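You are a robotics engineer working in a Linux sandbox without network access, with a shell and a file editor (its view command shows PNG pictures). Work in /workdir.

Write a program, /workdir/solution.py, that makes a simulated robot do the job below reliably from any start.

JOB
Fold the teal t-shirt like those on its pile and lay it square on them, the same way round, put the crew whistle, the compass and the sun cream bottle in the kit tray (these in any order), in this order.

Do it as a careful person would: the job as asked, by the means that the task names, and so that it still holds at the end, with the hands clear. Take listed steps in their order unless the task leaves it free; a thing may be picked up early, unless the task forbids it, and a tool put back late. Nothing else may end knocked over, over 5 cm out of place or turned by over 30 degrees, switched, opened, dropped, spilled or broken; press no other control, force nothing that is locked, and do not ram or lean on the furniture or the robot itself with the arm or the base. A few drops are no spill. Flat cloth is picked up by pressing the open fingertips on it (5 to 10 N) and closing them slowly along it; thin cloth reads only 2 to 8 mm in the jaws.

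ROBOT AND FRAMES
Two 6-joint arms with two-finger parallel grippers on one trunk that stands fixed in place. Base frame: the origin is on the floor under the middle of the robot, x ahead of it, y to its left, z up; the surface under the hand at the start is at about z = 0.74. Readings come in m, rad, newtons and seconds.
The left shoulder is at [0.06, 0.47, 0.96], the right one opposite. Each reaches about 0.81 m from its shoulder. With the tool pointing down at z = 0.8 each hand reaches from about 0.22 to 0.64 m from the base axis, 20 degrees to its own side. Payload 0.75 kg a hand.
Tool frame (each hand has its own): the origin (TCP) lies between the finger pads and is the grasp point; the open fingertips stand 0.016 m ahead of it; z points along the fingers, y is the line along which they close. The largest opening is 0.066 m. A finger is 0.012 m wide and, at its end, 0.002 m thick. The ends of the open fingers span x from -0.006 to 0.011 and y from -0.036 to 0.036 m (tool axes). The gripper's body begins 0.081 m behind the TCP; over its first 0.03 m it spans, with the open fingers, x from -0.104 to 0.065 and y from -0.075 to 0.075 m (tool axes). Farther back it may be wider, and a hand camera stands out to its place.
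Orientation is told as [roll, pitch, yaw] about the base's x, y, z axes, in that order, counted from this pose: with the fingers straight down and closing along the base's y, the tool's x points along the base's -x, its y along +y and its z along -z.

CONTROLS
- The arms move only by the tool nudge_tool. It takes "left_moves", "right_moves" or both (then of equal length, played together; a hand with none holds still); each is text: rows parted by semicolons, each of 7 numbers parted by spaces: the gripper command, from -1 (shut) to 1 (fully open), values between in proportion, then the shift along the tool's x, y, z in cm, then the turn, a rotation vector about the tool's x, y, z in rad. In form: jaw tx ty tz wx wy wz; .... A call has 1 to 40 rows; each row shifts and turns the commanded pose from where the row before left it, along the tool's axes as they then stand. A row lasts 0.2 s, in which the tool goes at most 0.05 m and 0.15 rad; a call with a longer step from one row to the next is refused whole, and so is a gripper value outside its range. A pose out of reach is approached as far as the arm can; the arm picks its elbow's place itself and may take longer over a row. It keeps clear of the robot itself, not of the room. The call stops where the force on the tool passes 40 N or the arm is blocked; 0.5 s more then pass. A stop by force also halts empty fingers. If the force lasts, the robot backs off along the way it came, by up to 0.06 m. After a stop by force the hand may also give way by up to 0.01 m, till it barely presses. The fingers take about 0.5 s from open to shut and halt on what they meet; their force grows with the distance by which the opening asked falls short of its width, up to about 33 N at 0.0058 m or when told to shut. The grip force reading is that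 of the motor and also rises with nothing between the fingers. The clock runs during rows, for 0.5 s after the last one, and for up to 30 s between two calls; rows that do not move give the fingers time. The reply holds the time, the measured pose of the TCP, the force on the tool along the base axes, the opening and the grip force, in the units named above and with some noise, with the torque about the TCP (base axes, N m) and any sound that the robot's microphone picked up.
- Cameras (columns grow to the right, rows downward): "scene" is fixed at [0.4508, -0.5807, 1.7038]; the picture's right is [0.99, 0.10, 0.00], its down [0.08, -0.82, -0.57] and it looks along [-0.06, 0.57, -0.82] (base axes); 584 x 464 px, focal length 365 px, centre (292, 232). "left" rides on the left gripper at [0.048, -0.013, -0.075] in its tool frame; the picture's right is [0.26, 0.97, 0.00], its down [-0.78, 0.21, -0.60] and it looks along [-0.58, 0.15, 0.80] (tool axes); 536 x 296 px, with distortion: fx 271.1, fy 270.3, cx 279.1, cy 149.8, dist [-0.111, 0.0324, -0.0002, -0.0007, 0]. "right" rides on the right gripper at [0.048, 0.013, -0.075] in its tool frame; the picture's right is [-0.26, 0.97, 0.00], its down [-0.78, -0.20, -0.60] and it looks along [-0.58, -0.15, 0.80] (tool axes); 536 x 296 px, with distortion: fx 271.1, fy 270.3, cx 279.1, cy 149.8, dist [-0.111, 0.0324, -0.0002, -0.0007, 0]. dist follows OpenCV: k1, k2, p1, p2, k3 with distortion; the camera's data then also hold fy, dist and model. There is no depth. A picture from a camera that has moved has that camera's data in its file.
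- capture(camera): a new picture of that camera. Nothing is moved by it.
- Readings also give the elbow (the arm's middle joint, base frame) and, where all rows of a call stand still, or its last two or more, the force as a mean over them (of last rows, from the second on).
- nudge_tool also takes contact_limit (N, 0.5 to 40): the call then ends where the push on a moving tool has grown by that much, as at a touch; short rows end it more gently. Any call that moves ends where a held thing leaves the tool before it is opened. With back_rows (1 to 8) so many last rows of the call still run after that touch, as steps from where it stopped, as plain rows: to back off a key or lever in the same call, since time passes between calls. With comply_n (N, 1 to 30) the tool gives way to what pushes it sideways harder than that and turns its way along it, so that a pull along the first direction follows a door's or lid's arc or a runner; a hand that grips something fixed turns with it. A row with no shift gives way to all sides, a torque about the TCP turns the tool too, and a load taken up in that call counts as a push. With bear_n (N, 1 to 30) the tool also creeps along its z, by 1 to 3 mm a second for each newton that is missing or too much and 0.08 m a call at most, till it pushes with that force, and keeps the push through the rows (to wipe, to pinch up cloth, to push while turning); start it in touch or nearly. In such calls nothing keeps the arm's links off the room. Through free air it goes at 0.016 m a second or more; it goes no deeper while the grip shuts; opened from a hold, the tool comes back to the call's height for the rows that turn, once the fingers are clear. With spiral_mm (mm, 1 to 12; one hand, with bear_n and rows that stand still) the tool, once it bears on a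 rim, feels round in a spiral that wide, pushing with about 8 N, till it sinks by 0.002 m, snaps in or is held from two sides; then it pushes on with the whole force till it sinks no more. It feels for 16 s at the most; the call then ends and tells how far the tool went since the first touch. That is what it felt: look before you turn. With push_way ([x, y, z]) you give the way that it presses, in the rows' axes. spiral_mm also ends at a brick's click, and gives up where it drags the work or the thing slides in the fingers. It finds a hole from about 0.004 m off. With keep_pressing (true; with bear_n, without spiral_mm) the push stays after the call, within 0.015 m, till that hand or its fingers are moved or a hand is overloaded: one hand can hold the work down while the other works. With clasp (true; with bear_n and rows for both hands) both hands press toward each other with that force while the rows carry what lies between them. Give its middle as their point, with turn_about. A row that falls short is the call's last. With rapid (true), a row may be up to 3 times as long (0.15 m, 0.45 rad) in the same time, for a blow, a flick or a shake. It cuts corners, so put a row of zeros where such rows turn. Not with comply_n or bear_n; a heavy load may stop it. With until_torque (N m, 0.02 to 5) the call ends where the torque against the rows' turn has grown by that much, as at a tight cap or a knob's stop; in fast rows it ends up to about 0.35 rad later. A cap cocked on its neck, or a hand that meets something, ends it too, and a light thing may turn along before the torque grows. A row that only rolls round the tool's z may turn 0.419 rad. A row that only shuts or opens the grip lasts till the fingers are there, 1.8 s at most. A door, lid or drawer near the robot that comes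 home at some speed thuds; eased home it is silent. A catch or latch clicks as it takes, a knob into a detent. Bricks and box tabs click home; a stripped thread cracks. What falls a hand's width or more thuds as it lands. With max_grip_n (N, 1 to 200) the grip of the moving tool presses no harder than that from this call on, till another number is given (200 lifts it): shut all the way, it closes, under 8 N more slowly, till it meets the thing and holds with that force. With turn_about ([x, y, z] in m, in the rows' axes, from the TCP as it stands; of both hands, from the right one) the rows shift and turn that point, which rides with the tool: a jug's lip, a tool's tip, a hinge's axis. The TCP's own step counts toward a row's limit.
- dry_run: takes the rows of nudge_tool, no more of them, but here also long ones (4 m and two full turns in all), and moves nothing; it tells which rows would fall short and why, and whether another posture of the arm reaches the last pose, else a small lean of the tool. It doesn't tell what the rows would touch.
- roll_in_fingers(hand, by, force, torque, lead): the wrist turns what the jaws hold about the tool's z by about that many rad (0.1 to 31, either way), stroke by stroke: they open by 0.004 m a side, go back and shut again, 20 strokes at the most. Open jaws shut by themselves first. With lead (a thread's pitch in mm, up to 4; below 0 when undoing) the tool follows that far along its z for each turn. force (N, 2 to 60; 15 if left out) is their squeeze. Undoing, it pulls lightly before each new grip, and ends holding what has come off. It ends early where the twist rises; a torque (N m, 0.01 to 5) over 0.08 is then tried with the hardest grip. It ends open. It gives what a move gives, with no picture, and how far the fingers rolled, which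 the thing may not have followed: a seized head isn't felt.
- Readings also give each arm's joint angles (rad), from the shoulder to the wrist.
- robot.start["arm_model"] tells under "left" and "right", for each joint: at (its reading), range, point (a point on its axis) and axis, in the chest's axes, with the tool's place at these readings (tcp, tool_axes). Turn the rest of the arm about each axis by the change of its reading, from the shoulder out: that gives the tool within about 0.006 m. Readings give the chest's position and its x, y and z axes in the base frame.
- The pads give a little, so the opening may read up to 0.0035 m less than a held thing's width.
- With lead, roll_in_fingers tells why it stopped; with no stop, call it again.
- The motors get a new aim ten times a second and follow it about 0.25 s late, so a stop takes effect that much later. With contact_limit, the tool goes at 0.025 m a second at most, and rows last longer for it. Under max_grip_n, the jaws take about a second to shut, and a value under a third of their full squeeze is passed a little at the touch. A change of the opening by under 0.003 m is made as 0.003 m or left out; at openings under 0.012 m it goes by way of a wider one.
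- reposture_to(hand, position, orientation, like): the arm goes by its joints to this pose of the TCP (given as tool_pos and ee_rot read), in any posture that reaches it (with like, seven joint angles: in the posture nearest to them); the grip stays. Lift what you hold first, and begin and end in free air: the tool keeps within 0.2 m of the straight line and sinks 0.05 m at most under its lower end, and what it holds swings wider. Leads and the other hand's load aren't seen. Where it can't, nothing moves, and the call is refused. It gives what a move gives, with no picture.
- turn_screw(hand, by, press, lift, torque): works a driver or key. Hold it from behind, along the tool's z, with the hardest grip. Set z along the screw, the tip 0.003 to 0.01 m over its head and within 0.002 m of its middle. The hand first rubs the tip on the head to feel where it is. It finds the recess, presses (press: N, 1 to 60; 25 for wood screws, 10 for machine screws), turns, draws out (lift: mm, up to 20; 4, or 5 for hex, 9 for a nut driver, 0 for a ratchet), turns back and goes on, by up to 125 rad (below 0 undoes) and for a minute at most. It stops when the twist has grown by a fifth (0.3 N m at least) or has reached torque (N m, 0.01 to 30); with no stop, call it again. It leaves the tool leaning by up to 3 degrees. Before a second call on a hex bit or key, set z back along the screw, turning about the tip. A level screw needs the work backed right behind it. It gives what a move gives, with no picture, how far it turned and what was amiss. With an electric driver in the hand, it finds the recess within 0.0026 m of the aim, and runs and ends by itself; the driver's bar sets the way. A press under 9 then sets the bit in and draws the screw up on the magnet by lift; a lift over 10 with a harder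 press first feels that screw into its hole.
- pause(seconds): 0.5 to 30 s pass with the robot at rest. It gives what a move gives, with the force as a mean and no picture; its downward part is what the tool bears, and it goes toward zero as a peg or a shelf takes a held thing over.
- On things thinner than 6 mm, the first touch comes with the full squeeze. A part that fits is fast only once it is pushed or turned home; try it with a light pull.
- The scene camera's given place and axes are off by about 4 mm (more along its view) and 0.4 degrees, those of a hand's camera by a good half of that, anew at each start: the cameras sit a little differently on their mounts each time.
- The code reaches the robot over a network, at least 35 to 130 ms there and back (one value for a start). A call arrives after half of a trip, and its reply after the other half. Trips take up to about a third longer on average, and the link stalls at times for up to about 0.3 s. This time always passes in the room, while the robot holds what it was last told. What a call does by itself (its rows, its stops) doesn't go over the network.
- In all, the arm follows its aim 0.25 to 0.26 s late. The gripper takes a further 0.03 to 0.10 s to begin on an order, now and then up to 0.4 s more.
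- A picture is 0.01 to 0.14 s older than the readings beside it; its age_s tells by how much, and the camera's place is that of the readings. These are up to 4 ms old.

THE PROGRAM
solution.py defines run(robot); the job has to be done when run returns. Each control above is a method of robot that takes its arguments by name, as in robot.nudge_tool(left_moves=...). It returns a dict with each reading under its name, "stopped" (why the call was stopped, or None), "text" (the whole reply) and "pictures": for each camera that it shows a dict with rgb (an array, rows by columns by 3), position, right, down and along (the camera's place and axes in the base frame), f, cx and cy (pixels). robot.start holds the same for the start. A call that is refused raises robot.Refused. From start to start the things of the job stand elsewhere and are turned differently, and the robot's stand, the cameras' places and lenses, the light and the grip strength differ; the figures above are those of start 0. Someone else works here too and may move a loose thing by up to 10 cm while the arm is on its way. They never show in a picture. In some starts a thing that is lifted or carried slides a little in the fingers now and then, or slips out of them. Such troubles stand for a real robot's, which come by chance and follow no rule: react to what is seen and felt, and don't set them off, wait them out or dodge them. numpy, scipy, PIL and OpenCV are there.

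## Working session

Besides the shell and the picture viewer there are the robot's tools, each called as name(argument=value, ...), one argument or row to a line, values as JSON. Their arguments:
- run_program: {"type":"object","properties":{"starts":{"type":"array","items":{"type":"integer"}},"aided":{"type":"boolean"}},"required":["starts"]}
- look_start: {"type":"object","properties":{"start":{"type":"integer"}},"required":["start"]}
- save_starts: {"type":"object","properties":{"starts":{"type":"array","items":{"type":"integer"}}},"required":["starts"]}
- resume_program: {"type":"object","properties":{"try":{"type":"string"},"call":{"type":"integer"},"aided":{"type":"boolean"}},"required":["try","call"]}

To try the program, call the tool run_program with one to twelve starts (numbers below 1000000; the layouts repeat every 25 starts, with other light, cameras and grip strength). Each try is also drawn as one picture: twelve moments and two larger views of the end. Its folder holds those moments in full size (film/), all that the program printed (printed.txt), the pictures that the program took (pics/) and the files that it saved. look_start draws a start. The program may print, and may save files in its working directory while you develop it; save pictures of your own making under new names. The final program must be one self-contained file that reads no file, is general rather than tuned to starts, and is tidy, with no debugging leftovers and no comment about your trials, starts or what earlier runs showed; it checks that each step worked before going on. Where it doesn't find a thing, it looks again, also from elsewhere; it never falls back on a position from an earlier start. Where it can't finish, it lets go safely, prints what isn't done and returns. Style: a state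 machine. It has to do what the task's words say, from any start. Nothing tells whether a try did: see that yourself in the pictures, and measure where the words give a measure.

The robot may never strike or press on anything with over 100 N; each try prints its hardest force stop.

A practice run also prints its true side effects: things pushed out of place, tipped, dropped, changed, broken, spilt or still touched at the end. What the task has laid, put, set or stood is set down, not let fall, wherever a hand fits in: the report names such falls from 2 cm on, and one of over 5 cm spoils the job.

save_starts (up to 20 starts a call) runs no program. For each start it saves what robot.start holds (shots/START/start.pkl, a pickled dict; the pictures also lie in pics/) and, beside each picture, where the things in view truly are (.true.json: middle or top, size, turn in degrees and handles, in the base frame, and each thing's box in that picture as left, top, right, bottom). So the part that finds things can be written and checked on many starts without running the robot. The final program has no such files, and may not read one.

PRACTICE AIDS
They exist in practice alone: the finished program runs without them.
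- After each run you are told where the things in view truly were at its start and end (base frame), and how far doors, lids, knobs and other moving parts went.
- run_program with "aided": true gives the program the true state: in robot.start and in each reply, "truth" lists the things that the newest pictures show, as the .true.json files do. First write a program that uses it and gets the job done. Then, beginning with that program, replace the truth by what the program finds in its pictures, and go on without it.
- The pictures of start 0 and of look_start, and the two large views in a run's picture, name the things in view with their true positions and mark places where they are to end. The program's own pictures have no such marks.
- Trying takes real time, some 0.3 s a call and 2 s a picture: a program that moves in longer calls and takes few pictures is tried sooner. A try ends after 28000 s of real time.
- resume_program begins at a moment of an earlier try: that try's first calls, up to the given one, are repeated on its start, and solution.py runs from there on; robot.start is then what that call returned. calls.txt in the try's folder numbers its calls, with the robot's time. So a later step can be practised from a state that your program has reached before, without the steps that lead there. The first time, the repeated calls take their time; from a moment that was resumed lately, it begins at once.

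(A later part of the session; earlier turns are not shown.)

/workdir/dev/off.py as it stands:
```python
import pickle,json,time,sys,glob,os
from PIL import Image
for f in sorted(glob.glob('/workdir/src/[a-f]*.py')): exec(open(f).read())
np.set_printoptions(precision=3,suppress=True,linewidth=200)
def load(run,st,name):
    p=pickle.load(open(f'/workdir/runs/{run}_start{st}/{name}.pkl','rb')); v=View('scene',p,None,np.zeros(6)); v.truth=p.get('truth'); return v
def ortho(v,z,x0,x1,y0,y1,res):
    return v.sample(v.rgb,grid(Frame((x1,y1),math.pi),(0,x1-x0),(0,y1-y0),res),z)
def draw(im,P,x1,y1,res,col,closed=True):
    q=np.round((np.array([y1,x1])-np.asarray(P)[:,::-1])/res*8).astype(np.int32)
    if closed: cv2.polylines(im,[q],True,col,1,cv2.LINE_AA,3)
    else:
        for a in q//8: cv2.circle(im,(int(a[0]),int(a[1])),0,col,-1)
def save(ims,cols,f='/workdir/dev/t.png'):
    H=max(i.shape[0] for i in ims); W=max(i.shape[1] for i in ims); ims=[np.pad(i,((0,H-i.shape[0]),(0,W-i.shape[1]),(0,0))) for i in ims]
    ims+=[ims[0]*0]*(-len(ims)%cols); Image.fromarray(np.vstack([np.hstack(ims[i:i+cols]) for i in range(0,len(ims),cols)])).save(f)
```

run_program(
  starts=[866,867,868,869,870,871,872,873,874,875,876,877],
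)

```text
start 866: the program ran to its end; ended at 298 s after 167 calls; force stops 0; side effects: none; picture: runs/063_start866/film.png
truly, at the start (base frame, m): teal t-shirt middle [0.461, 0.05, 0.742], its own corners (two of the hem, then the upper outer ends) [[0.23, -0.117, 0.742], [0.23, 0.216, 0.742], [0.576, 0.302, 0.743], [0.576, -0.202, 0.743]], the middle of its top edge [0.664, 0.05, 0.742], 100% lying open; crew whistle middle [0.445, 0.491, 0.75], turned 101.0 degrees; kit tray top [0.326, 0.359, 0.744], turned -89.0 degrees; compass middle [0.356, 0.562, 0.749], turned 14.0 degrees; sun cream bottle middle [0.609, -0.231, 0.783], turned -132.0 degrees; kit tray middle [0.326, 0.359, 0.757], turned -89.0 degrees; folded teal t-shirt middle [0.424, -0.339, 0.771], turned -75.0 degrees; folded teal t-shirt middle [0.423, -0.33, 0.75], turned -78.0 degrees
truly, at the end (base frame, m): teal t-shirt middle [0.417, -0.347, 0.795], its own corners (two of the hem, then the upper outer ends) [[0.488, -0.295, 0.791], [0.495, -0.346, 0.793], [0.437, -0.304, 0.79], [0.453, -0.377, 0.795]], the middle of its top edge [0.523, -0.312, 0.783], 27% lying open; crew whistle middle [0.343, 0.327, 0.754], turned 178.0 degrees; kit tray top [0.326, 0.359, 0.744], turned -89.0 degrees; compass middle [0.341, 0.39, 0.753], turned -76.0 degrees; sun cream bottle middle [0.283, 0.36, 0.787], turned 180.0 degrees; kit tray middle [0.326, 0.359, 0.757], turned -89.0 degrees; folded teal t-shirt middle [0.424, -0.339, 0.771], turned -75.0 degrees; folded teal t-shirt middle [0.423, -0.33, 0.75], turned -78.0 degrees
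The job is done.

start 867: the program ran to its end; ended at 287 s after 174 calls; force stops 0; side effects: none; picture: runs/063_start867/film.png
truly, at the start (base frame, m): teal t-shirt middle [0.461, 0.05, 0.742], its own corners (two of the hem, then the upper outer ends) [[0.229, -0.117, 0.742], [0.23, 0.216, 0.742], [0.576, 0.302, 0.743], [0.576, -0.203, 0.743]], the middle of its top edge [0.664, 0.05, 0.742], 100% lying open; crew whistle middle [0.526, 0.451, 0.75], turned 164.0 degrees; kit tray top [0.316, 0.355, 0.744], turned -83.0 degrees; compass middle [0.292, 0.576, 0.749], turned -165.0 degrees; sun cream bottle middle [0.54, -0.305, 0.783], turned -29.0 degrees; kit tray middle [0.316, 0.355, 0.757], turned -83.0 degrees; folded teal t-shirt middle [0.348, -0.291, 0.771], turned -93.0 degrees; folded teal t-shirt middle [0.347, -0.29, 0.75], turned -95.0 degrees
truly, at the end (base frame, m): teal t-shirt middle [0.335, -0.299, 0.795], its own corners (two of the hem, then the upper outer ends) [[0.41, -0.271, 0.791], [0.404, -0.313, 0.79], [0.366, -0.243, 0.794], [0.375, -0.35, 0.797]], the middle of its top edge [0.454, -0.293, 0.783], 27% lying open; crew whistle middle [0.339, 0.321, 0.754], turned -179.0 degrees; kit tray top [0.316, 0.354, 0.744], turned -83.0 degrees; compass middle [0.326, 0.381, 0.753], turned 112.0 degrees; sun cream bottle middle [0.277, 0.354, 0.787], turned 4.0 degrees; kit tray middle [0.316, 0.354, 0.757], turned -83.0 degrees; folded teal t-shirt middle [0.348, -0.291, 0.771], turned -93.0 degrees; folded teal t-shirt middle [0.347, -0.29, 0.75], turned -95.0 degrees
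The job is done.

start 868: the program ran to its end; ended at 307 s after 194 calls; force stops 2, the hardest at 46 N; side effects: none; picture: runs/063_start868/film.png
truly, at the start (base frame, m): teal t-shirt middle [0.411, 0.0, 0.742], its own corners (two of the hem, then the upper outer ends) [[0.18, -0.167, 0.742], [0.18, 0.166, 0.742], [0.526, 0.252, 0.743], [0.526, -0.252, 0.743]], the middle of its top edge [0.614, 0.0, 0.742], 100% lying open; crew whistle middle [0.587, 0.303, 0.75], turned 105.0 degrees; kit tray top [0.313, 0.386, 0.744], turned -81.0 degrees; compass middle [0.325, 0.589, 0.749], turned 21.0 degrees; sun cream bottle middle [0.534, -0.298, 0.783], turned -43.0 degrees; kit tray middle [0.313, 0.386, 0.757], turned -81.0 degrees
truly, at the end (base frame, m): teal t-shirt middle [0.293, -0.382, 0.796], its own corners (two of the hem, then the upper outer ends) [[0.378, -0.335, 0.791], [0.368, -0.395, 0.794], [0.324, -0.369, 0.791], [0.31, -0.396, 0.794]], the middle of its top edge [0.401, -0.392, 0.794], 26% lying open; crew whistle middle [0.345, 0.351, 0.754], turned -172.0 degrees; kit tray top [0.313, 0.385, 0.744], turned -81.0 degrees; compass middle [0.328, 0.42, 0.753], turned -60.0 degrees; sun cream bottle middle [0.279, 0.376, 0.787], turned 9.0 degrees; folded teal t-shirt middle [0.305, -0.382, 0.771], turned -89.0 degrees; folded teal t-shirt middle [0.303, -0.38, 0.75], turned -92.0 degrees; kit tray middle [0.313, 0.385, 0.757], turned -81.0 degrees
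stack: the shirt's lower half did not come along
The job is done.

start 869: the program ran to its end; ended at 295 s after 185 calls; force stops 0; side effects: none; picture: runs/063_start869/film.png
truly, at the start (base frame, m): teal t-shirt middle [0.461, 0.05, 0.742], its own corners (two of the hem, then the upper outer ends) [[0.229, -0.117, 0.742], [0.23, 0.216, 0.742], [0.576, 0.302, 0.743], [0.576, -0.203, 0.743]], the middle of its top edge [0.664, 0.05, 0.742], 100% lying open; crew whistle middle [0.378, 0.521, 0.75], turned -171.0 degrees; kit tray top [0.339, 0.381, 0.744], turned -110.0 degrees; compass middle [0.302, 0.588, 0.749], turned -1.0 degrees; sun cream bottle middle [0.699, -0.309, 0.783], turned -34.0 degrees; kit tray middle [0.339, 0.381, 0.757], turned -110.0 degrees; folded teal t-shirt middle [0.402, -0.342, 0.771], turned -106.0 degrees; folded teal t-shirt middle [0.401, -0.339, 0.75], turned -109.0 degrees
truly, at the end (base frame, m): teal t-shirt middle [0.385, -0.355, 0.794], its own corners (two of the hem, then the upper outer ends) [[0.477, -0.361, 0.791], [0.462, -0.406, 0.795], [0.422, -0.346, 0.789], [0.385, -0.37, 0.798]], the middle of its top edge [0.489, -0.382, 0.783], 27% lying open; crew whistle middle [0.349, 0.341, 0.754], turned 160.0 degrees; kit tray top [0.339, 0.381, 0.744], turned -110.0 degrees; compass middle [0.367, 0.406, 0.753], turned 54.0 degrees; sun cream bottle middle [0.306, 0.394, 0.787], turned -18.0 degrees; kit tray middle [0.339, 0.381, 0.757], turned -110.0 degrees; folded teal t-shirt middle [0.402, -0.342, 0.771], turned -106.0 degrees; folded teal t-shirt middle [0.401, -0.339, 0.75], turned -109.0 degrees
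put_in_tray: a move was stopped: stopped in row 6 (left hand): the held thing left the tool; the commanded pose is now the measured one
The job is done.

start 870: the program ran to its end; ended at 296 s after 167 calls; force stops 0; side effects: none; picture: runs/063_start870/film.png
truly, at the start (base frame, m): teal t-shirt middle [0.461, -0.05, 0.742], its own corners (two of the hem, then the upper outer ends) [[0.23, -0.217, 0.742], [0.23, 0.116, 0.742], [0.576, 0.202, 0.743], [0.576, -0.302, 0.743]], the middle of its top edge [0.664, -0.05, 0.742], 100% lying open; crew whistle middle [0.281, 0.403, 0.75], turned 14.0 degrees; kit tray top [0.525, 0.411, 0.744], turned 168.0 degrees; compass middle [0.382, 0.48, 0.749], turned 83.0 degrees; sun cream bottle middle [0.638, -0.316, 0.783], turned 172.0 degrees; kit tray middle [0.525, 0.411, 0.757], turned 168.0 degrees
truly, at the end (base frame, m): teal t-shirt middle [0.405, -0.433, 0.796], its own corners (two of the hem, then the upper outer ends) [[0.467, -0.418, 0.791], [0.475, -0.469, 0.791], [0.451, -0.415, 0.791], [0.437, -0.379, 0.791]], the middle of its top edge [0.524, -0.449, 0.783], 28% lying open; crew whistle middle [0.537, 0.373, 0.754], turned -13.0 degrees; kit tray top [0.525, 0.411, 0.744], turned 168.0 degrees; compass middle [0.555, 0.444, 0.753], turned 158.0 degrees; sun cream bottle middle [0.491, 0.421, 0.787], turned 164.0 degrees; folded teal t-shirt middle [0.416, -0.447, 0.771], turned -92.0 degrees; folded teal t-shirt middle [0.414, -0.44, 0.75], turned -96.0 degrees; kit tray middle [0.525, 0.411, 0.757], turned 168.0 degrees
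The job is done.

start 871: the program ran to its end; ended at 284 s after 163 calls; force stops 0; side effects: none; picture: runs/063_start871/film.png
truly, at the start (base frame, m): teal t-shirt middle [0.411, 0.05, 0.742], its own corners (two of the hem, then the upper outer ends) [[0.18, -0.117, 0.742], [0.18, 0.216, 0.742], [0.526, 0.302, 0.743], [0.526, -0.202, 0.743]], the middle of its top edge [0.614, 0.05, 0.742], 100% lying open; crew whistle middle [0.483, 0.526, 0.75], turned 106.0 degrees; kit tray top [0.389, 0.394, 0.744], turned -92.0 degrees; compass middle [0.284, 0.582, 0.749], turned 115.0 degrees; sun cream bottle middle [0.55, -0.385, 0.783], turned -133.0 degrees; kit tray middle [0.389, 0.394, 0.757], turned -92.0 degrees; folded teal t-shirt middle [0.292, -0.297, 0.771], turned -93.0 degrees; folded teal t-shirt middle [0.291, -0.297, 0.75], turned -96.0 degrees
truly, at the end (base frame, m): teal t-shirt middle [0.285, -0.301, 0.795], its own corners (two of the hem, then the upper outer ends) [[0.362, -0.278, 0.793], [0.359, -0.321, 0.796], [0.337, -0.289, 0.798], [0.317, -0.306, 0.793]], the middle of its top edge [0.397, -0.296, 0.783], 27% lying open; crew whistle middle [0.409, 0.355, 0.754], turned 179.0 degrees; kit tray top [0.389, 0.39, 0.744], turned -92.0 degrees; compass middle [0.408, 0.419, 0.753], turned 29.0 degrees; sun cream bottle middle [0.352, 0.388, 0.787], turned 180.0 degrees; kit tray middle [0.389, 0.39, 0.757], turned -92.0 degrees; folded teal t-shirt middle [0.292, -0.299, 0.771], turned -93.0 degrees; folded teal t-shirt middle [0.291, -0.297, 0.75], turned -96.0 degrees
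The job is done.

start 872: the program ran to its end; ended at 284 s after 162 calls; force stops 0; side effects: none; picture: runs/063_start872/film.png
truly, at the start (base frame, m): teal t-shirt middle [0.461, 0.05, 0.742], its own corners (two of the hem, then the upper outer ends) [[0.23, -0.117, 0.742], [0.23, 0.216, 0.742], [0.576, 0.302, 0.743], [0.576, -0.202, 0.743]], the middle of its top edge [0.664, 0.05, 0.742], 100% lying open; crew whistle middle [0.502, 0.585, 0.75], turned -115.0 degrees; kit tray top [0.411, 0.405, 0.744], turned 18.0 degrees; compass middle [0.257, 0.337, 0.749], turned -85.0 degrees; sun cream bottle middle [0.673, -0.413, 0.783], turned -166.0 degrees; kit tray middle [0.411, 0.405, 0.757], turned 18.0 degrees; folded teal t-shirt middle [0.415, -0.336, 0.771], turned -79.0 degrees; folded teal t-shirt middle [0.414, -0.326, 0.75], turned -82.0 degrees
truly, at the end (base frame, m): teal t-shirt middle [0.401, -0.344, 0.794], its own corners (two of the hem, then the upper outer ends) [[0.471, -0.296, 0.791], [0.479, -0.356, 0.791], [0.425, -0.305, 0.79], [0.418, -0.355, 0.791]], the middle of its top edge [0.514, -0.324, 0.783], 28% lying open; crew whistle middle [0.445, 0.373, 0.754], turned -164.0 degrees; kit tray top [0.417, 0.402, 0.744], turned 17.0 degrees; compass middle [0.423, 0.436, 0.753], turned -156.0 degrees; sun cream bottle middle [0.379, 0.394, 0.787], turned -166.0 degrees; kit tray middle [0.417, 0.402, 0.757], turned 17.0 degrees; folded teal t-shirt middle [0.415, -0.336, 0.771], turned -79.0 degrees; folded teal t-shirt middle [0.414, -0.326, 0.75], turned -82.0 degrees
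The job is done.

start 873: the program ran to its end; ended at 294 s after 171 calls; force stops 0; side effects: none; picture: runs/063_start873/film.png
truly, at the start (base frame, m): teal t-shirt middle [0.461, 0.05, 0.742], its own corners (two of the hem, then the upper outer ends) [[0.229, -0.117, 0.742], [0.23, 0.216, 0.742], [0.576, 0.302, 0.743], [0.576, -0.203, 0.743]], the middle of its top edge [0.664, 0.05, 0.742], 100% lying open; crew whistle middle [0.408, 0.544, 0.75], turned 62.0 degrees; kit tray top [0.547, 0.456, 0.744], turned -11.0 degrees; compass middle [0.262, 0.3, 0.749], turned -105.0 degrees; sun cream bottle middle [0.513, -0.271, 0.783], turned -86.0 degrees; kit tray middle [0.547, 0.456, 0.757], turned -11.0 degrees; folded teal t-shirt middle [0.331, -0.296, 0.771], turned -90.0 degrees; folded teal t-shirt middle [0.329, -0.294, 0.75], turned -93.0 degrees
truly, at the end (base frame, m): teal t-shirt middle [0.314, -0.302, 0.795], its own corners (two of the hem, then the upper outer ends) [[0.385, -0.269, 0.793], [0.38, -0.311, 0.79], [0.342, -0.284, 0.793], [0.358, -0.339, 0.796]], the middle of its top edge [0.417, -0.268, 0.783], 27% lying open; crew whistle middle [0.566, 0.412, 0.754], turned -13.0 degrees; kit tray top [0.548, 0.456, 0.744], turned -11.0 degrees; compass middle [0.58, 0.479, 0.753], turned -25.0 degrees; sun cream bottle middle [0.517, 0.46, 0.787], turned -13.0 degrees; folded teal t-shirt middle [0.331, -0.296, 0.771], turned -90.0 degrees; folded teal t-shirt middle [0.329, -0.294, 0.75], turned -93.0 degrees; kit tray middle [0.548, 0.456, 0.757], turned -11.0 degrees
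The job is done.

start 874: the program ran to its end; ended at 281 s after 169 calls; force stops 0; side effects: none; picture: runs/063_start874/film.png
truly, at the start (base frame, m): teal t-shirt middle [0.461, 0.05, 0.742], its own corners (two of the hem, then the upper outer ends) [[0.229, -0.117, 0.742], [0.23, 0.216, 0.742], [0.576, 0.302, 0.743], [0.576, -0.203, 0.743]], the middle of its top edge [0.664, 0.05, 0.742], 100% lying open; crew whistle middle [0.468, 0.525, 0.75], turned 134.0 degrees; kit tray top [0.311, 0.341, 0.744], turned -83.0 degrees; compass middle [0.368, 0.592, 0.749], turned -78.0 degrees; sun cream bottle middle [0.605, -0.25, 0.783], turned -171.0 degrees; kit tray middle [0.311, 0.341, 0.757], turned -83.0 degrees; folded teal t-shirt middle [0.376, -0.319, 0.771], turned -98.0 degrees; folded teal t-shirt middle [0.374, -0.321, 0.75], turned -101.0 degrees
truly, at the end (base frame, m): teal t-shirt middle [0.363, -0.328, 0.796], its own corners (two of the hem, then the upper outer ends) [[0.448, -0.306, 0.79], [0.452, -0.357, 0.795], [0.389, -0.293, 0.79], [0.367, -0.319, 0.797]], the middle of its top edge [0.471, -0.347, 0.786], 26% lying open; crew whistle middle [0.332, 0.313, 0.754], turned -168.0 degrees; kit tray top [0.311, 0.341, 0.744], turned -83.0 degrees; compass middle [0.319, 0.376, 0.753], turned -158.0 degrees; sun cream bottle middle [0.268, 0.346, 0.787], turned -176.0 degrees; kit tray middle [0.311, 0.341, 0.757], turned -83.0 degrees; folded teal t-shirt middle [0.376, -0.322, 0.771], turned -97.0 degrees; folded teal t-shirt middle [0.374, -0.322, 0.75], turned -100.0 degrees
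The job is done.

start 875: the program ran to its end; ended at 277 s after 167 calls; force stops 0; side effects: none; picture: runs/063_start875/film.png
truly, at the start (base frame, m): teal t-shirt middle [0.461, 0.05, 0.742], its own corners (two of the hem, then the upper outer ends) [[0.229, -0.117, 0.742], [0.23, 0.216, 0.742], [0.576, 0.302, 0.743], [0.576, -0.203, 0.743]], the middle of its top edge [0.664, 0.05, 0.742], 100% lying open; crew whistle middle [0.371, 0.589, 0.75], turned -113.0 degrees; kit tray top [0.376, 0.354, 0.744], turned -97.0 degrees; compass middle [0.272, 0.612, 0.749], turned 41.0 degrees; sun cream bottle middle [0.575, -0.424, 0.783], turned 8.0 degrees; kit tray middle [0.376, 0.354, 0.757], turned -97.0 degrees; folded teal t-shirt middle [0.389, -0.347, 0.771], turned -77.0 degrees; folded teal t-shirt middle [0.387, -0.338, 0.75], turned -79.0 degrees
truly, at the end (base frame, m): teal t-shirt middle [0.382, -0.357, 0.795], its own corners (two of the hem, then the upper outer ends) [[0.458, -0.31, 0.792], [0.465, -0.368, 0.79], [0.41, -0.328, 0.789], [0.398, -0.377, 0.8]], the middle of its top edge [0.489, -0.326, 0.783], 27% lying open; crew whistle middle [0.39, 0.319, 0.754], turned 176.0 degrees; kit tray top [0.375, 0.356, 0.744], turned -96.0 degrees; compass middle [0.395, 0.385, 0.753], turned 126.0 degrees; sun cream bottle middle [0.335, 0.361, 0.787], turned -6.0 degrees; folded teal t-shirt middle [0.389, -0.348, 0.771], turned -77.0 degrees; kit tray middle [0.375, 0.356, 0.757], turned -96.0 degrees; folded teal t-shirt middle [0.387, -0.338, 0.75], turned -79.0 degrees
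The job is done.

start 876: the program ran to its end; ended at 283 s after 175 calls; force stops 0; side effects: none; picture: runs/063_start876/film.png
truly, at the start (base frame, m): teal t-shirt middle [0.461, 0.05, 0.742], its own corners (two of the hem, then the upper outer ends) [[0.229, -0.117, 0.742], [0.23, 0.216, 0.742], [0.576, 0.302, 0.743], [0.576, -0.203, 0.743]], the middle of its top edge [0.664, 0.05, 0.742], 100% lying open; crew whistle middle [0.237, 0.548, 0.75], turned -21.0 degrees; kit tray top [0.319, 0.339, 0.744], turned -88.0 degrees; compass middle [0.388, 0.487, 0.749], turned 152.0 degrees; sun cream bottle middle [0.611, -0.25, 0.783], turned -87.0 degrees; kit tray middle [0.319, 0.339, 0.757], turned -88.0 degrees; folded teal t-shirt middle [0.337, -0.302, 0.771], turned -91.0 degrees; folded teal t-shirt middle [0.336, -0.301, 0.75], turned -94.0 degrees
truly, at the end (base frame, m): teal t-shirt middle [0.322, -0.303, 0.794], its own corners (two of the hem, then the upper outer ends) [[0.398, -0.278, 0.791], [0.39, -0.324, 0.791], [0.367, -0.306, 0.788], [0.356, -0.339, 0.795]], the middle of its top edge [0.441, -0.305, 0.783], 28% lying open; crew whistle middle [0.347, 0.311, 0.754], turned 6.0 degrees; kit tray top [0.319, 0.339, 0.744], turned -88.0 degrees; compass middle [0.338, 0.372, 0.753], turned 67.0 degrees; sun cream bottle middle [0.284, 0.345, 0.787], turned 4.0 degrees; kit tray middle [0.319, 0.339, 0.757], turned -88.0 degrees; folded teal t-shirt middle [0.337, -0.303, 0.771], turned -91.0 degrees; folded teal t-shirt middle [0.336, -0.301, 0.75], turned -94.0 degrees
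The job is done.

start 877: the program ran to its end; ended at 295 s after 174 calls; force stops 0; side effects: none; picture: runs/063_start877/film.png
truly, at the start (base frame, m): teal t-shirt middle [0.461, 0.05, 0.742], its own corners (two of the hem, then the upper outer ends) [[0.23, -0.117, 0.742], [0.23, 0.216, 0.742], [0.576, 0.302, 0.743], [0.576, -0.202, 0.743]], the middle of its top edge [0.664, 0.05, 0.742], 100% lying open; crew whistle middle [0.455, 0.477, 0.75], turned 179.0 degrees; kit tray top [0.309, 0.404, 0.744], turned -83.0 degrees; compass middle [0.462, 0.535, 0.749], turned -172.0 degrees; sun cream bottle middle [0.626, -0.336, 0.783], turned 150.0 degrees; kit tray middle [0.309, 0.404, 0.757], turned -83.0 degrees; folded teal t-shirt middle [0.367, -0.329, 0.771], turned -104.0 degrees; folded teal t-shirt middle [0.365, -0.327, 0.75], turned -107.0 degrees
truly, at the end (base frame, m): teal t-shirt middle [0.357, -0.331, 0.794], its own corners (two of the hem, then the upper outer ends) [[0.445, -0.322, 0.792], [0.433, -0.365, 0.791], [0.388, -0.352, 0.79], [0.367, -0.381, 0.795]], the middle of its top edge [0.464, -0.358, 0.783], 27% lying open; crew whistle middle [0.339, 0.355, 0.754], turned -171.0 degrees; kit tray top [0.312, 0.396, 0.744], turned -85.0 degrees; compass middle [0.332, 0.424, 0.753], turned 152.0 degrees; sun cream bottle middle [0.281, 0.388, 0.787], turned -174.0 degrees; kit tray middle [0.312, 0.396, 0.757], turned -85.0 degrees; folded teal t-shirt middle [0.367, -0.329, 0.771], turned -104.0 degrees; folded teal t-shirt middle [0.365, -0.327, 0.75], turned -107.0 degrees
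The job is done.
```

```bash
cd /workdir && python3 dev/stacks.py 063; for s in 866 867 868 869 870 871 872 873 874 875 876 877; do echo "== $s"; cat runs/063_start$s/printed.txt; grep -c . runs/063_start$s/calls.txt; done; grep -n -i "stop" runs/063_start868/calls.txt | cut -c1-300
```

```text
== 866
The job is done.
167
== 867
The job is done.
174
== 868
stack: the shirt's lower half did not come along
The job is done.
194
== 869
put_in_tray: a move was stopped: stopped in row 6 (left hand): the held thing left the tool; the commanded pose is now the measured one
The job is done.
185
== 870
The job is done.
167
== 871
The job is done.
163
== 872
The job is done.
162
== 873
The job is done.
171
== 874
The job is done.
169
== 875
The job is done.
167
== 876
The job is done.
175
== 877
The job is done.
174
```

View /workdir/dev/t.png

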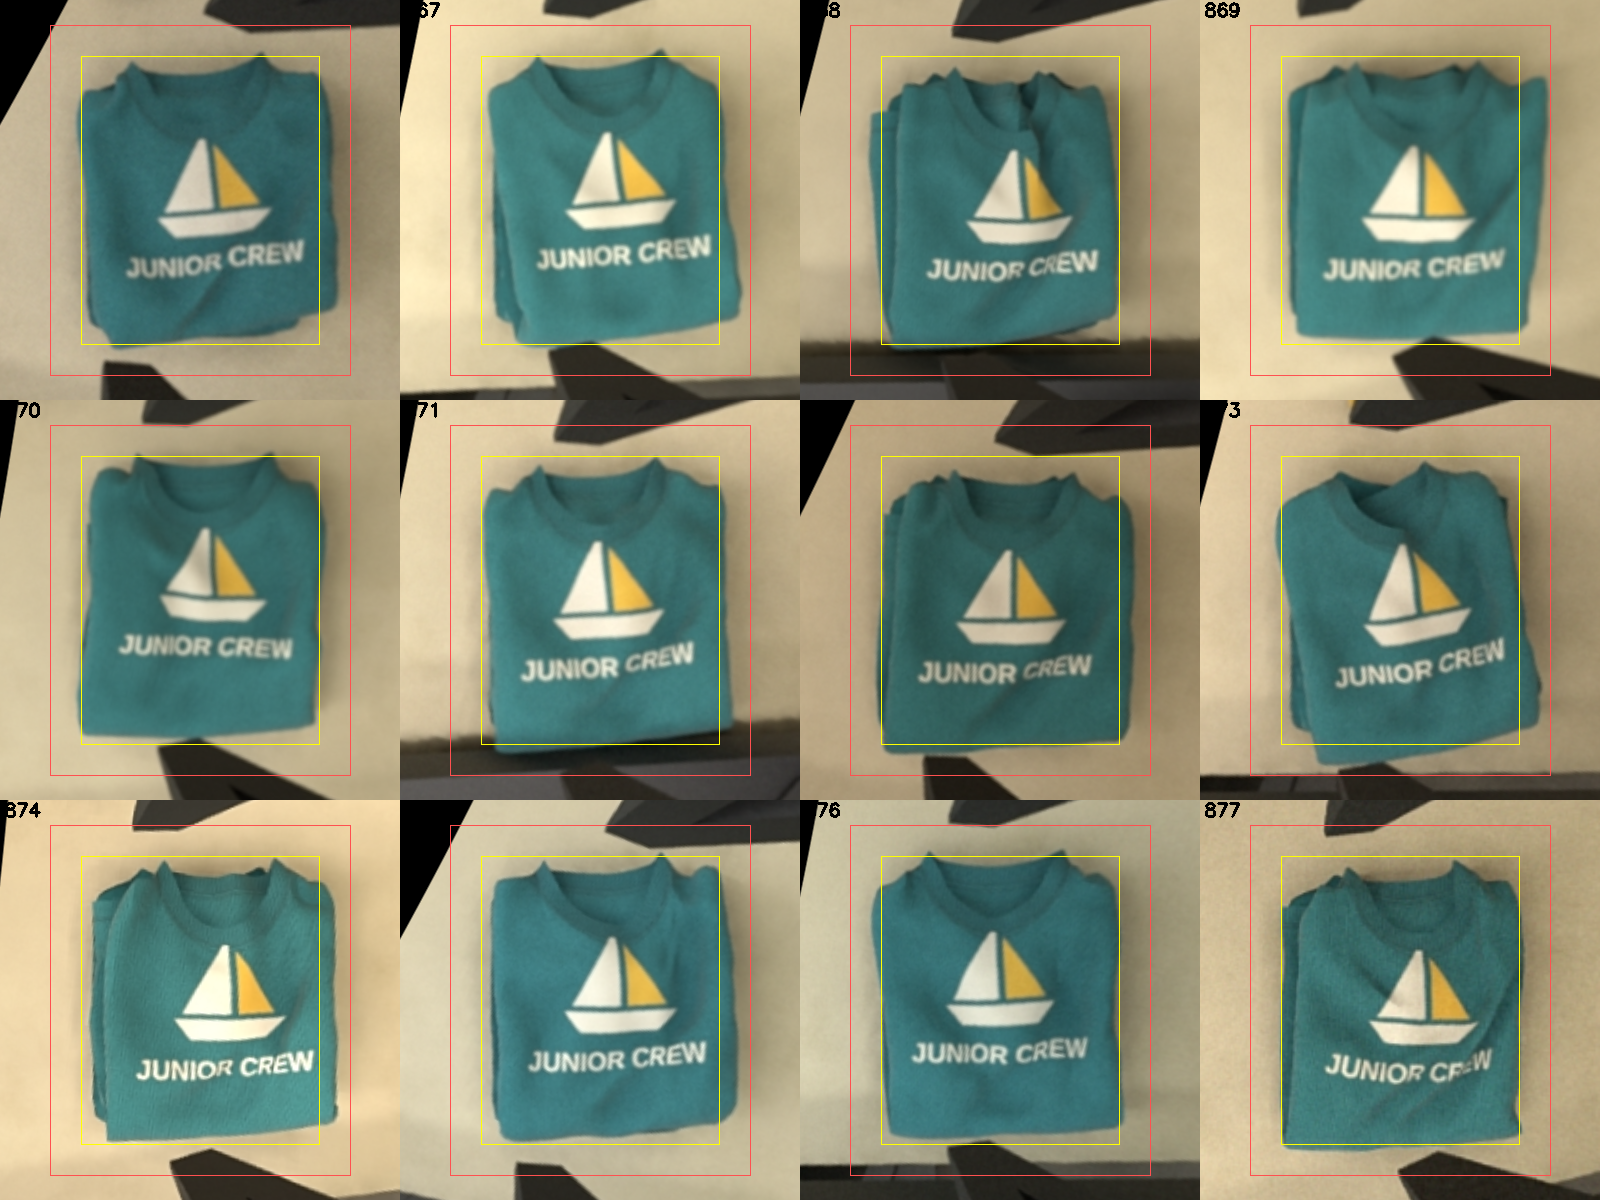

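```bash
cd /workdir && ls runs/063_start868 runs/063_start868/film | head -40; sed -n 1,194p runs/063_start868/calls.txt | cut -c1-170 | awk 'NR>=50 && NR<=135'
```

```text
runs/063_start868:
calls.txt
film
film.png
pics
printed.txt
solution.py

runs/063_start868/film:
00_0s.png
01_20s.png
02_39s.png
03_57s.png
04_76s.png
05_96s.png
06_134s.png
07_158s.png
08_190s.png
09_229s.png
10_273s.png
11_307s.png
50 74.1 s nudge_tool
51 75.8 s nudge_tool
52 76.6 s nudge_tool
53 78.4 s nudge_tool
54 84.2 s nudge_tool
55 85.2 s nudge_tool
56 86.9 s nudge_tool
57 91.0 s nudge_tool
58 93.0 s nudge_tool
59 96.4 s nudge_tool
60 96.4 s capture
61 99.0 s nudge_tool
62 99.1 s capture
63 100.6 s nudge_tool
64 100.7 s capture
65 106.9 s nudge_tool
66 107.7 s nudge_tool
67 109.5 s nudge_tool
68 111.3 s nudge_tool
69 120.0 s nudge_tool
70 121.7 s nudge_tool
71 123.1 s nudge_tool
72 124.7 s nudge_tool
73 126.7 s nudge_tool
74 126.7 s capture
75 129.3 s nudge_tool
76 129.4 s capture
77 133.2 s nudge_tool
78 133.9 s nudge_tool
79 135.5 s nudge_tool
80 136.3 s nudge_tool
81 137.2 s nudge_tool
82 138.2 s nudge_tool
83 138.3 s capture
84 139.3 s nudge_tool
85 140.8 s nudge_tool
86 141.7 s nudge_tool
87 142.7 s nudge_tool
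88 143.7 s nudge_tool
89 143.7 s capture
90 144.7 s nudge_tool
91 146.3 s nudge_tool
92 148.2 s nudge_tool
93 150.0 s nudge_tool
94 151.2 s nudge_tool
95 152.6 s nudge_tool
96 154.4 s nudge_tool
97 155.3 s nudge_tool
98 156.1 s nudge_tool
99 157.1 s nudge_tool
100 158.0 s nudge_tool
101 161.4 s nudge_tool
102 161.5 s capture
103 164.1 s nudge_tool
104 164.1 s capture
105 167.9 s nudge_tool
106 168.7 s nudge_tool
107 170.3 s nudge_tool
108 172.3 s nudge_tool
109 174.1 s nudge_tool
110 179.5 s nudge_tool
111 180.9 s nudge_tool
112 182.7 s nudge_tool
113 186.0 s nudge_tool
114 186.1 s capture
115 189.6 s nudge_tool
116 189.8 s capture
117 192.0 s nudge_tool
118 192.0 s capture
119 195.9 s nudge_tool
120 196.0 s capture
121 197.0 s nudge_tool
122 197.9 s nudge_tool
123 199.4 s nudge_tool
124 199.5 s capture
125 201.5 s nudge_tool
126 201.5 s capture
127 204.6 s nudge_tool
128 204.7 s capture
129 205.4 s nudge_tool
130 208.4 s nudge_tool
131 209.3 s nudge_tool
132 211.9 s nudge_tool
133 217.5 s nudge_tool
134 217.6 s capture
135 220.2 s nudge_tool
```

View /workdir/runs/063_start868/film.png

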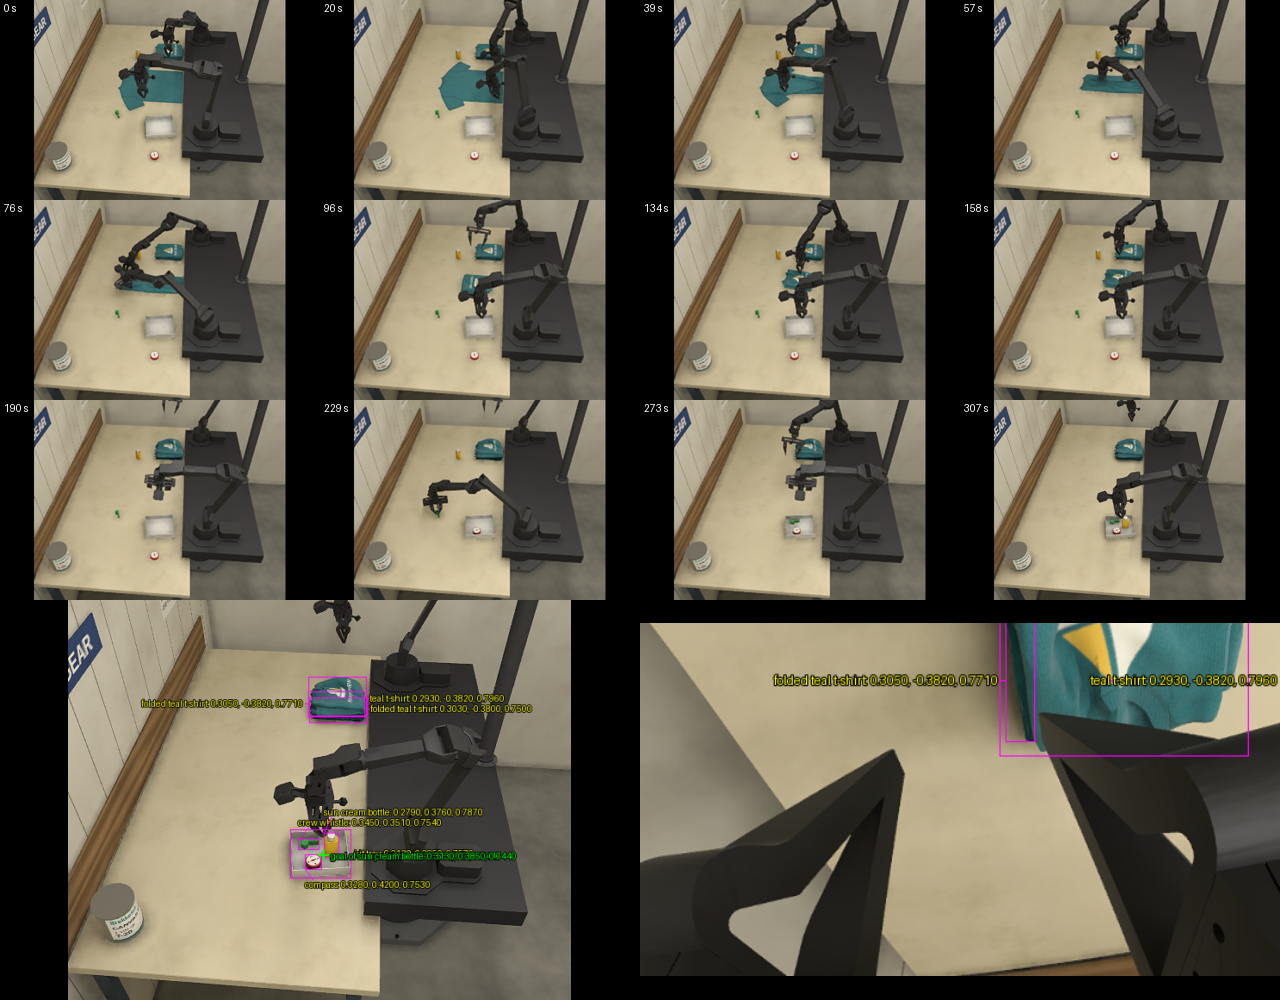

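```bash
cd /workdir && ls runs/063_start868/pics | grep png | tr '\n' ' '; echo; cat src/e_*.py | sed -n 1,330p
```

```text
000_left.png 000_right.png 000_scene.png 002_scene.png 004_left.png 005_right.png 007_left.png 008_right.png 011_left.png 012_right.png 014_left.png 015_right.png 037_left.png 038_right.png 055_left.png 058_right.png 074_right.png 076_right.png 078_right.png 091_right.png 093_right.png 101_right.png 108_right.png 123_right.png 125_right.png 137_right.png 140_left.png 142_left.png 144_left.png 148_left.png 151_left.png 153_left.png 160_left.png 162_left.png 164_left.png 169_left.png 171_left.png 173_left.png 180_left.png 182_right.png 184_right.png 188_right.png 191_right.png 198_left.png 201_right.png 204_left.png 208_left.png 211_left.png 214_left.png 220_left.png 


# ---------------------------------------------------------------- seeing the kit

def oval(half_u, half_v, rounding):
    """A rectangle with rounded corners."""
    angles = np.linspace(0, 2 * math.pi, 20, endpoint=False) + math.pi / 20
    ring = np.c_[np.cos(angles), np.sin(angles)]
    return rounding * ring + np.sign(ring) * (half_u - rounding, half_v - rounding)


def prism(outline, low, high):
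    return np.vstack([np.c_[outline, np.full(len(outline), z)] for z in (low, high)])


def paint(image, pixels, value):
    cv2.fillConvexPoly(image, cv2.convexHull(np.round(16 * pixels).astype(np.int32)), value, shift=4)


class Shape:
    """One way for a thing to rest, as upright prisms, the first round the place where it is gripped.

    The jaws should close along v, or within the slack (rad) of it. It looks the same after a turn by the period.
    """

    def __init__(self, outlines, height, cap=0.0, grip_height=0.003, period=math.pi, slack=0.4):
        self.outlines, self.height, self.top = outlines, height, height + cap
        self.grip_height, self.period, self.slack = grip_height, period, slack

    def width(self, angle=0.0):
        """What the jaws meet when they are turned by this angle against the thing."""
        return np.ptp(self.outlines[0] @ heading(angle + math.pi / 2))

    def silhouette(self, view, frame, corner, size):
        image = np.zeros(size[::-1], np.uint8)
        for outline in self.outlines:
            paint(image, view.project(prism(frame.world(outline), TABLE, TABLE + self.height)) - corner, 1)
        return image > 0


class Thing:
    """A rigid thing: its hue (degrees; None for grey), least saturation, how far apart its coloured parts lie, its shapes."""

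    def __init__(self, name, hue, saturation, span, shapes):
        self.name, self.hue, self.saturation, self.span, self.shapes = name, hue, saturation, span, shapes

    def has_colour(self, hue, saturation):
        low, high = self.hue
        return ((hue - low) % 360 < high - low) & (saturation > self.saturation)


BARREL, MOUTHPIECE, CAP = oval(0.0115, 0.0115, 0.0115), rectangle(0.0, 0.039, 0.004), oval(0.012, 0.012, 0.012)
WHISTLE = Thing('whistle', (85, 150), 0.3, 0.0,
                [Shape([BARREL, MOUTHPIECE + (0, 0.0075)], 0.019, period=2 * math.pi),
                 Shape([BARREL, MOUTHPIECE - (0, 0.0075)], 0.019, period=2 * math.pi),
                 Shape([rectangle(-0.025, 0.025, 0.0095)], 0.016)])
COMPASS = Thing('compass', (-20, 21), 0.24, 0.052, [Shape([oval(0.024, 0.024, 0.024)], 0.018, period=0.0, slack=math.pi)])
BOTTLE = Thing('sun cream bottle', (33, 58), 0.55, 0.052,
               [Shape([oval(0.021, 0.014, 0.011)], 0.068, cap=0.018, grip_height=0.035, slack=math.pi),
                Shape([oval(0.035, 0.021, 0.005)], 0.026),
                Shape([oval(0.035, 0.014, 0.005)], 0.038, grip_height=0.01)])
TRAY = Thing('kit tray', None, 0.0, 0.0, [Shape([rectangle(-0.085, 0.085, 0.075)], 0.035)])
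KIT = (COMPASS, WHISTLE, BOTTLE)


class Sighting:
    """Where a thing is, how it rests, how well that fits the picture and how much of it was in view."""

    def __init__(self, frame, shape, fit, in_view):
        self.frame, self.shape, self.fit, self.in_view = frame, shape, fit, in_view

    @property
    def footprint(self):
        return cv2.convexHull(self.frame.world(np.vstack(self.shape.outlines)).astype(np.float32))

    def at(self, xy):
        return Sighting(Frame(xy, self.frame.angle), self.shape, self.fit, self.in_view)

    def distance(self, xy):
        """How far a point is from the thing's rim."""
        return abs(cv2.pointPolygonTest(self.footprint, tuple(map(float, xy)), True))


def over_table(xy):
    return (xy[..., 0] > 0.185) & (xy[..., 0] < 0.8) & (np.abs(xy[..., 1]) < 0.76)


def colours(view):
    """Hue, saturation and value."""
    smooth = cv2.GaussianBlur(view.rgb, (0, 0), 0.7).astype(np.float32)
    return cv2.cvtColor(smooth, cv2.COLOR_RGB2HSV).transpose(2, 0, 1)


def colour_masks(view, thing):
    """Masks of the thing's colour over the table, and of the robot, which may hide some of it."""
    hue, saturation, value = colours(view)
    pixels = np.dstack(np.meshgrid(*map(np.arange, hue.shape[::-1])))
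    inside = over_table(view.on_level(pixels, TABLE + 0.02)).reshape(hue.shape)
    table = inside & (value > 100) & (hue > 25) & (hue < 70) & (saturation > 0.14) & (saturation < 0.45)
    table_saturation, table_value = (np.median(saturation[table]), np.median(value[table])) if table.any() else (0.25, 180)
    robot = (value < 0.42 * table_value) & (saturation < 0.42)
    if thing.hue is None:
        mask = (saturation < 0.68 * table_saturation) & (value > 0.45 * table_value)
    else:
        mask = thing.has_colour(hue, saturation) & (value > 0.2 * table_value)
    mask = cv2.morphologyEx((mask & inside & ~robot).astype(np.uint8), cv2.MORPH_OPEN, square(3 if thing.hue is None else 1))
    return cv2.morphologyEx(mask, cv2.MORPH_CLOSE, square(3)), cv2.dilate(cv2.erode(robot.astype(np.uint8), square(4)), square(7))


def fit_blob(view, shapes, rim, robot):
    """The place and the one of these shapes whose silhouette covers a blob best."""
    left, top, width, height = cv2.boundingRect(rim)
    margin = max(width, height) // 2 + 4
    corner, size = np.array([left, top]) - margin, (width + 2 * margin, height + 2 * margin)
    visible = cv2.warpAffine(1 - robot, np.c_[np.eye(2), -corner], size) > 0
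    blob = (cv2.fillPoly(np.zeros(size[::-1], np.uint8), [rim - corner], 1) > 0) & visible
    best = None

    def middle(mask, shape):
        return view.on_level(np.argwhere(mask).mean(0)[::-1] + corner, TABLE + shape.height / 2)[0]

    for shape in shapes if blob.any() else []:
        aim = middle(blob, shape)
        for angle in np.arange(0, shape.period + 1e-3, math.radians(5)):
            frame = Frame(aim, angle)
            for _ in range(3):
                drawn = shape.silhouette(view, frame, corner, size) & visible
                frame = Frame(frame.origin + aim - middle(drawn, shape), angle) if drawn.any() else frame
            drawn = shape.silhouette(view, frame, corner, size)
            fit = (drawn & blob).sum() / (drawn & visible | blob).sum()
            if best is None or fit > best.fit:
                best = Sighting(frame, shape, fit, (drawn & visible).sum() / max(1, drawn.sum()))
    return best


def patches(view, mask, span):
    """The rims of a mask's patches, in groups: those within a span of a larger one belong to it."""
    groups = []
    for rim in sorted(cv2.findContours(mask, cv2.RETR_EXTERNAL, cv2.CHAIN_APPROX_NONE)[0], key=len, reverse=True):
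        place = view.on_level(rim.mean(0), TABLE + 0.02)[0]
        group = next((rims for middle, rims in groups if np.linalg.norm(place - middle) < span), None)
        if group is None:
            groups.append((place, [rim]))
        elif len(rim) > 0.1 * len(group[0]):
            group.append(rim)
    return [rims for _, rims in groups]


def find_thing(view, thing, shapes=None):
    """The best sighting of a thing in a picture, in any of its shapes or in one of these, or None."""
    mask, robot = colour_masks(view, thing)
    cloth, sightings = cloth_and_table(view)[0], []
    footprint = sum(cv2.contourArea(outline.astype(np.float32)) for outline in thing.shapes[0].outlines)
    for rims in patches(view, mask, thing.span):
        rim = cv2.convexHull(np.vstack(rims)) if len(thing.shapes[0].outlines) == 1 else rims[0]
        if not 0.3 < cv2.contourArea(view.on_level(rim, TABLE + 0.02).astype(np.float32)) / footprint < 8:
            continue
        around = cv2.polylines(np.zeros_like(mask), [rim], True, 1, 9) > mask
        if cloth[around].mean() < 0.4:
            sightings.append(fit_blob(view, shapes or thing.shapes, rim, robot))
    least_fit = 0.55 if view.arm else 0.3
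    sightings = [seen for seen in sightings if seen and seen.fit > least_fit and seen.in_view > 0.3]
    return max(sightings, key=lambda seen: seen.fit * seen.in_view, default=None)
```

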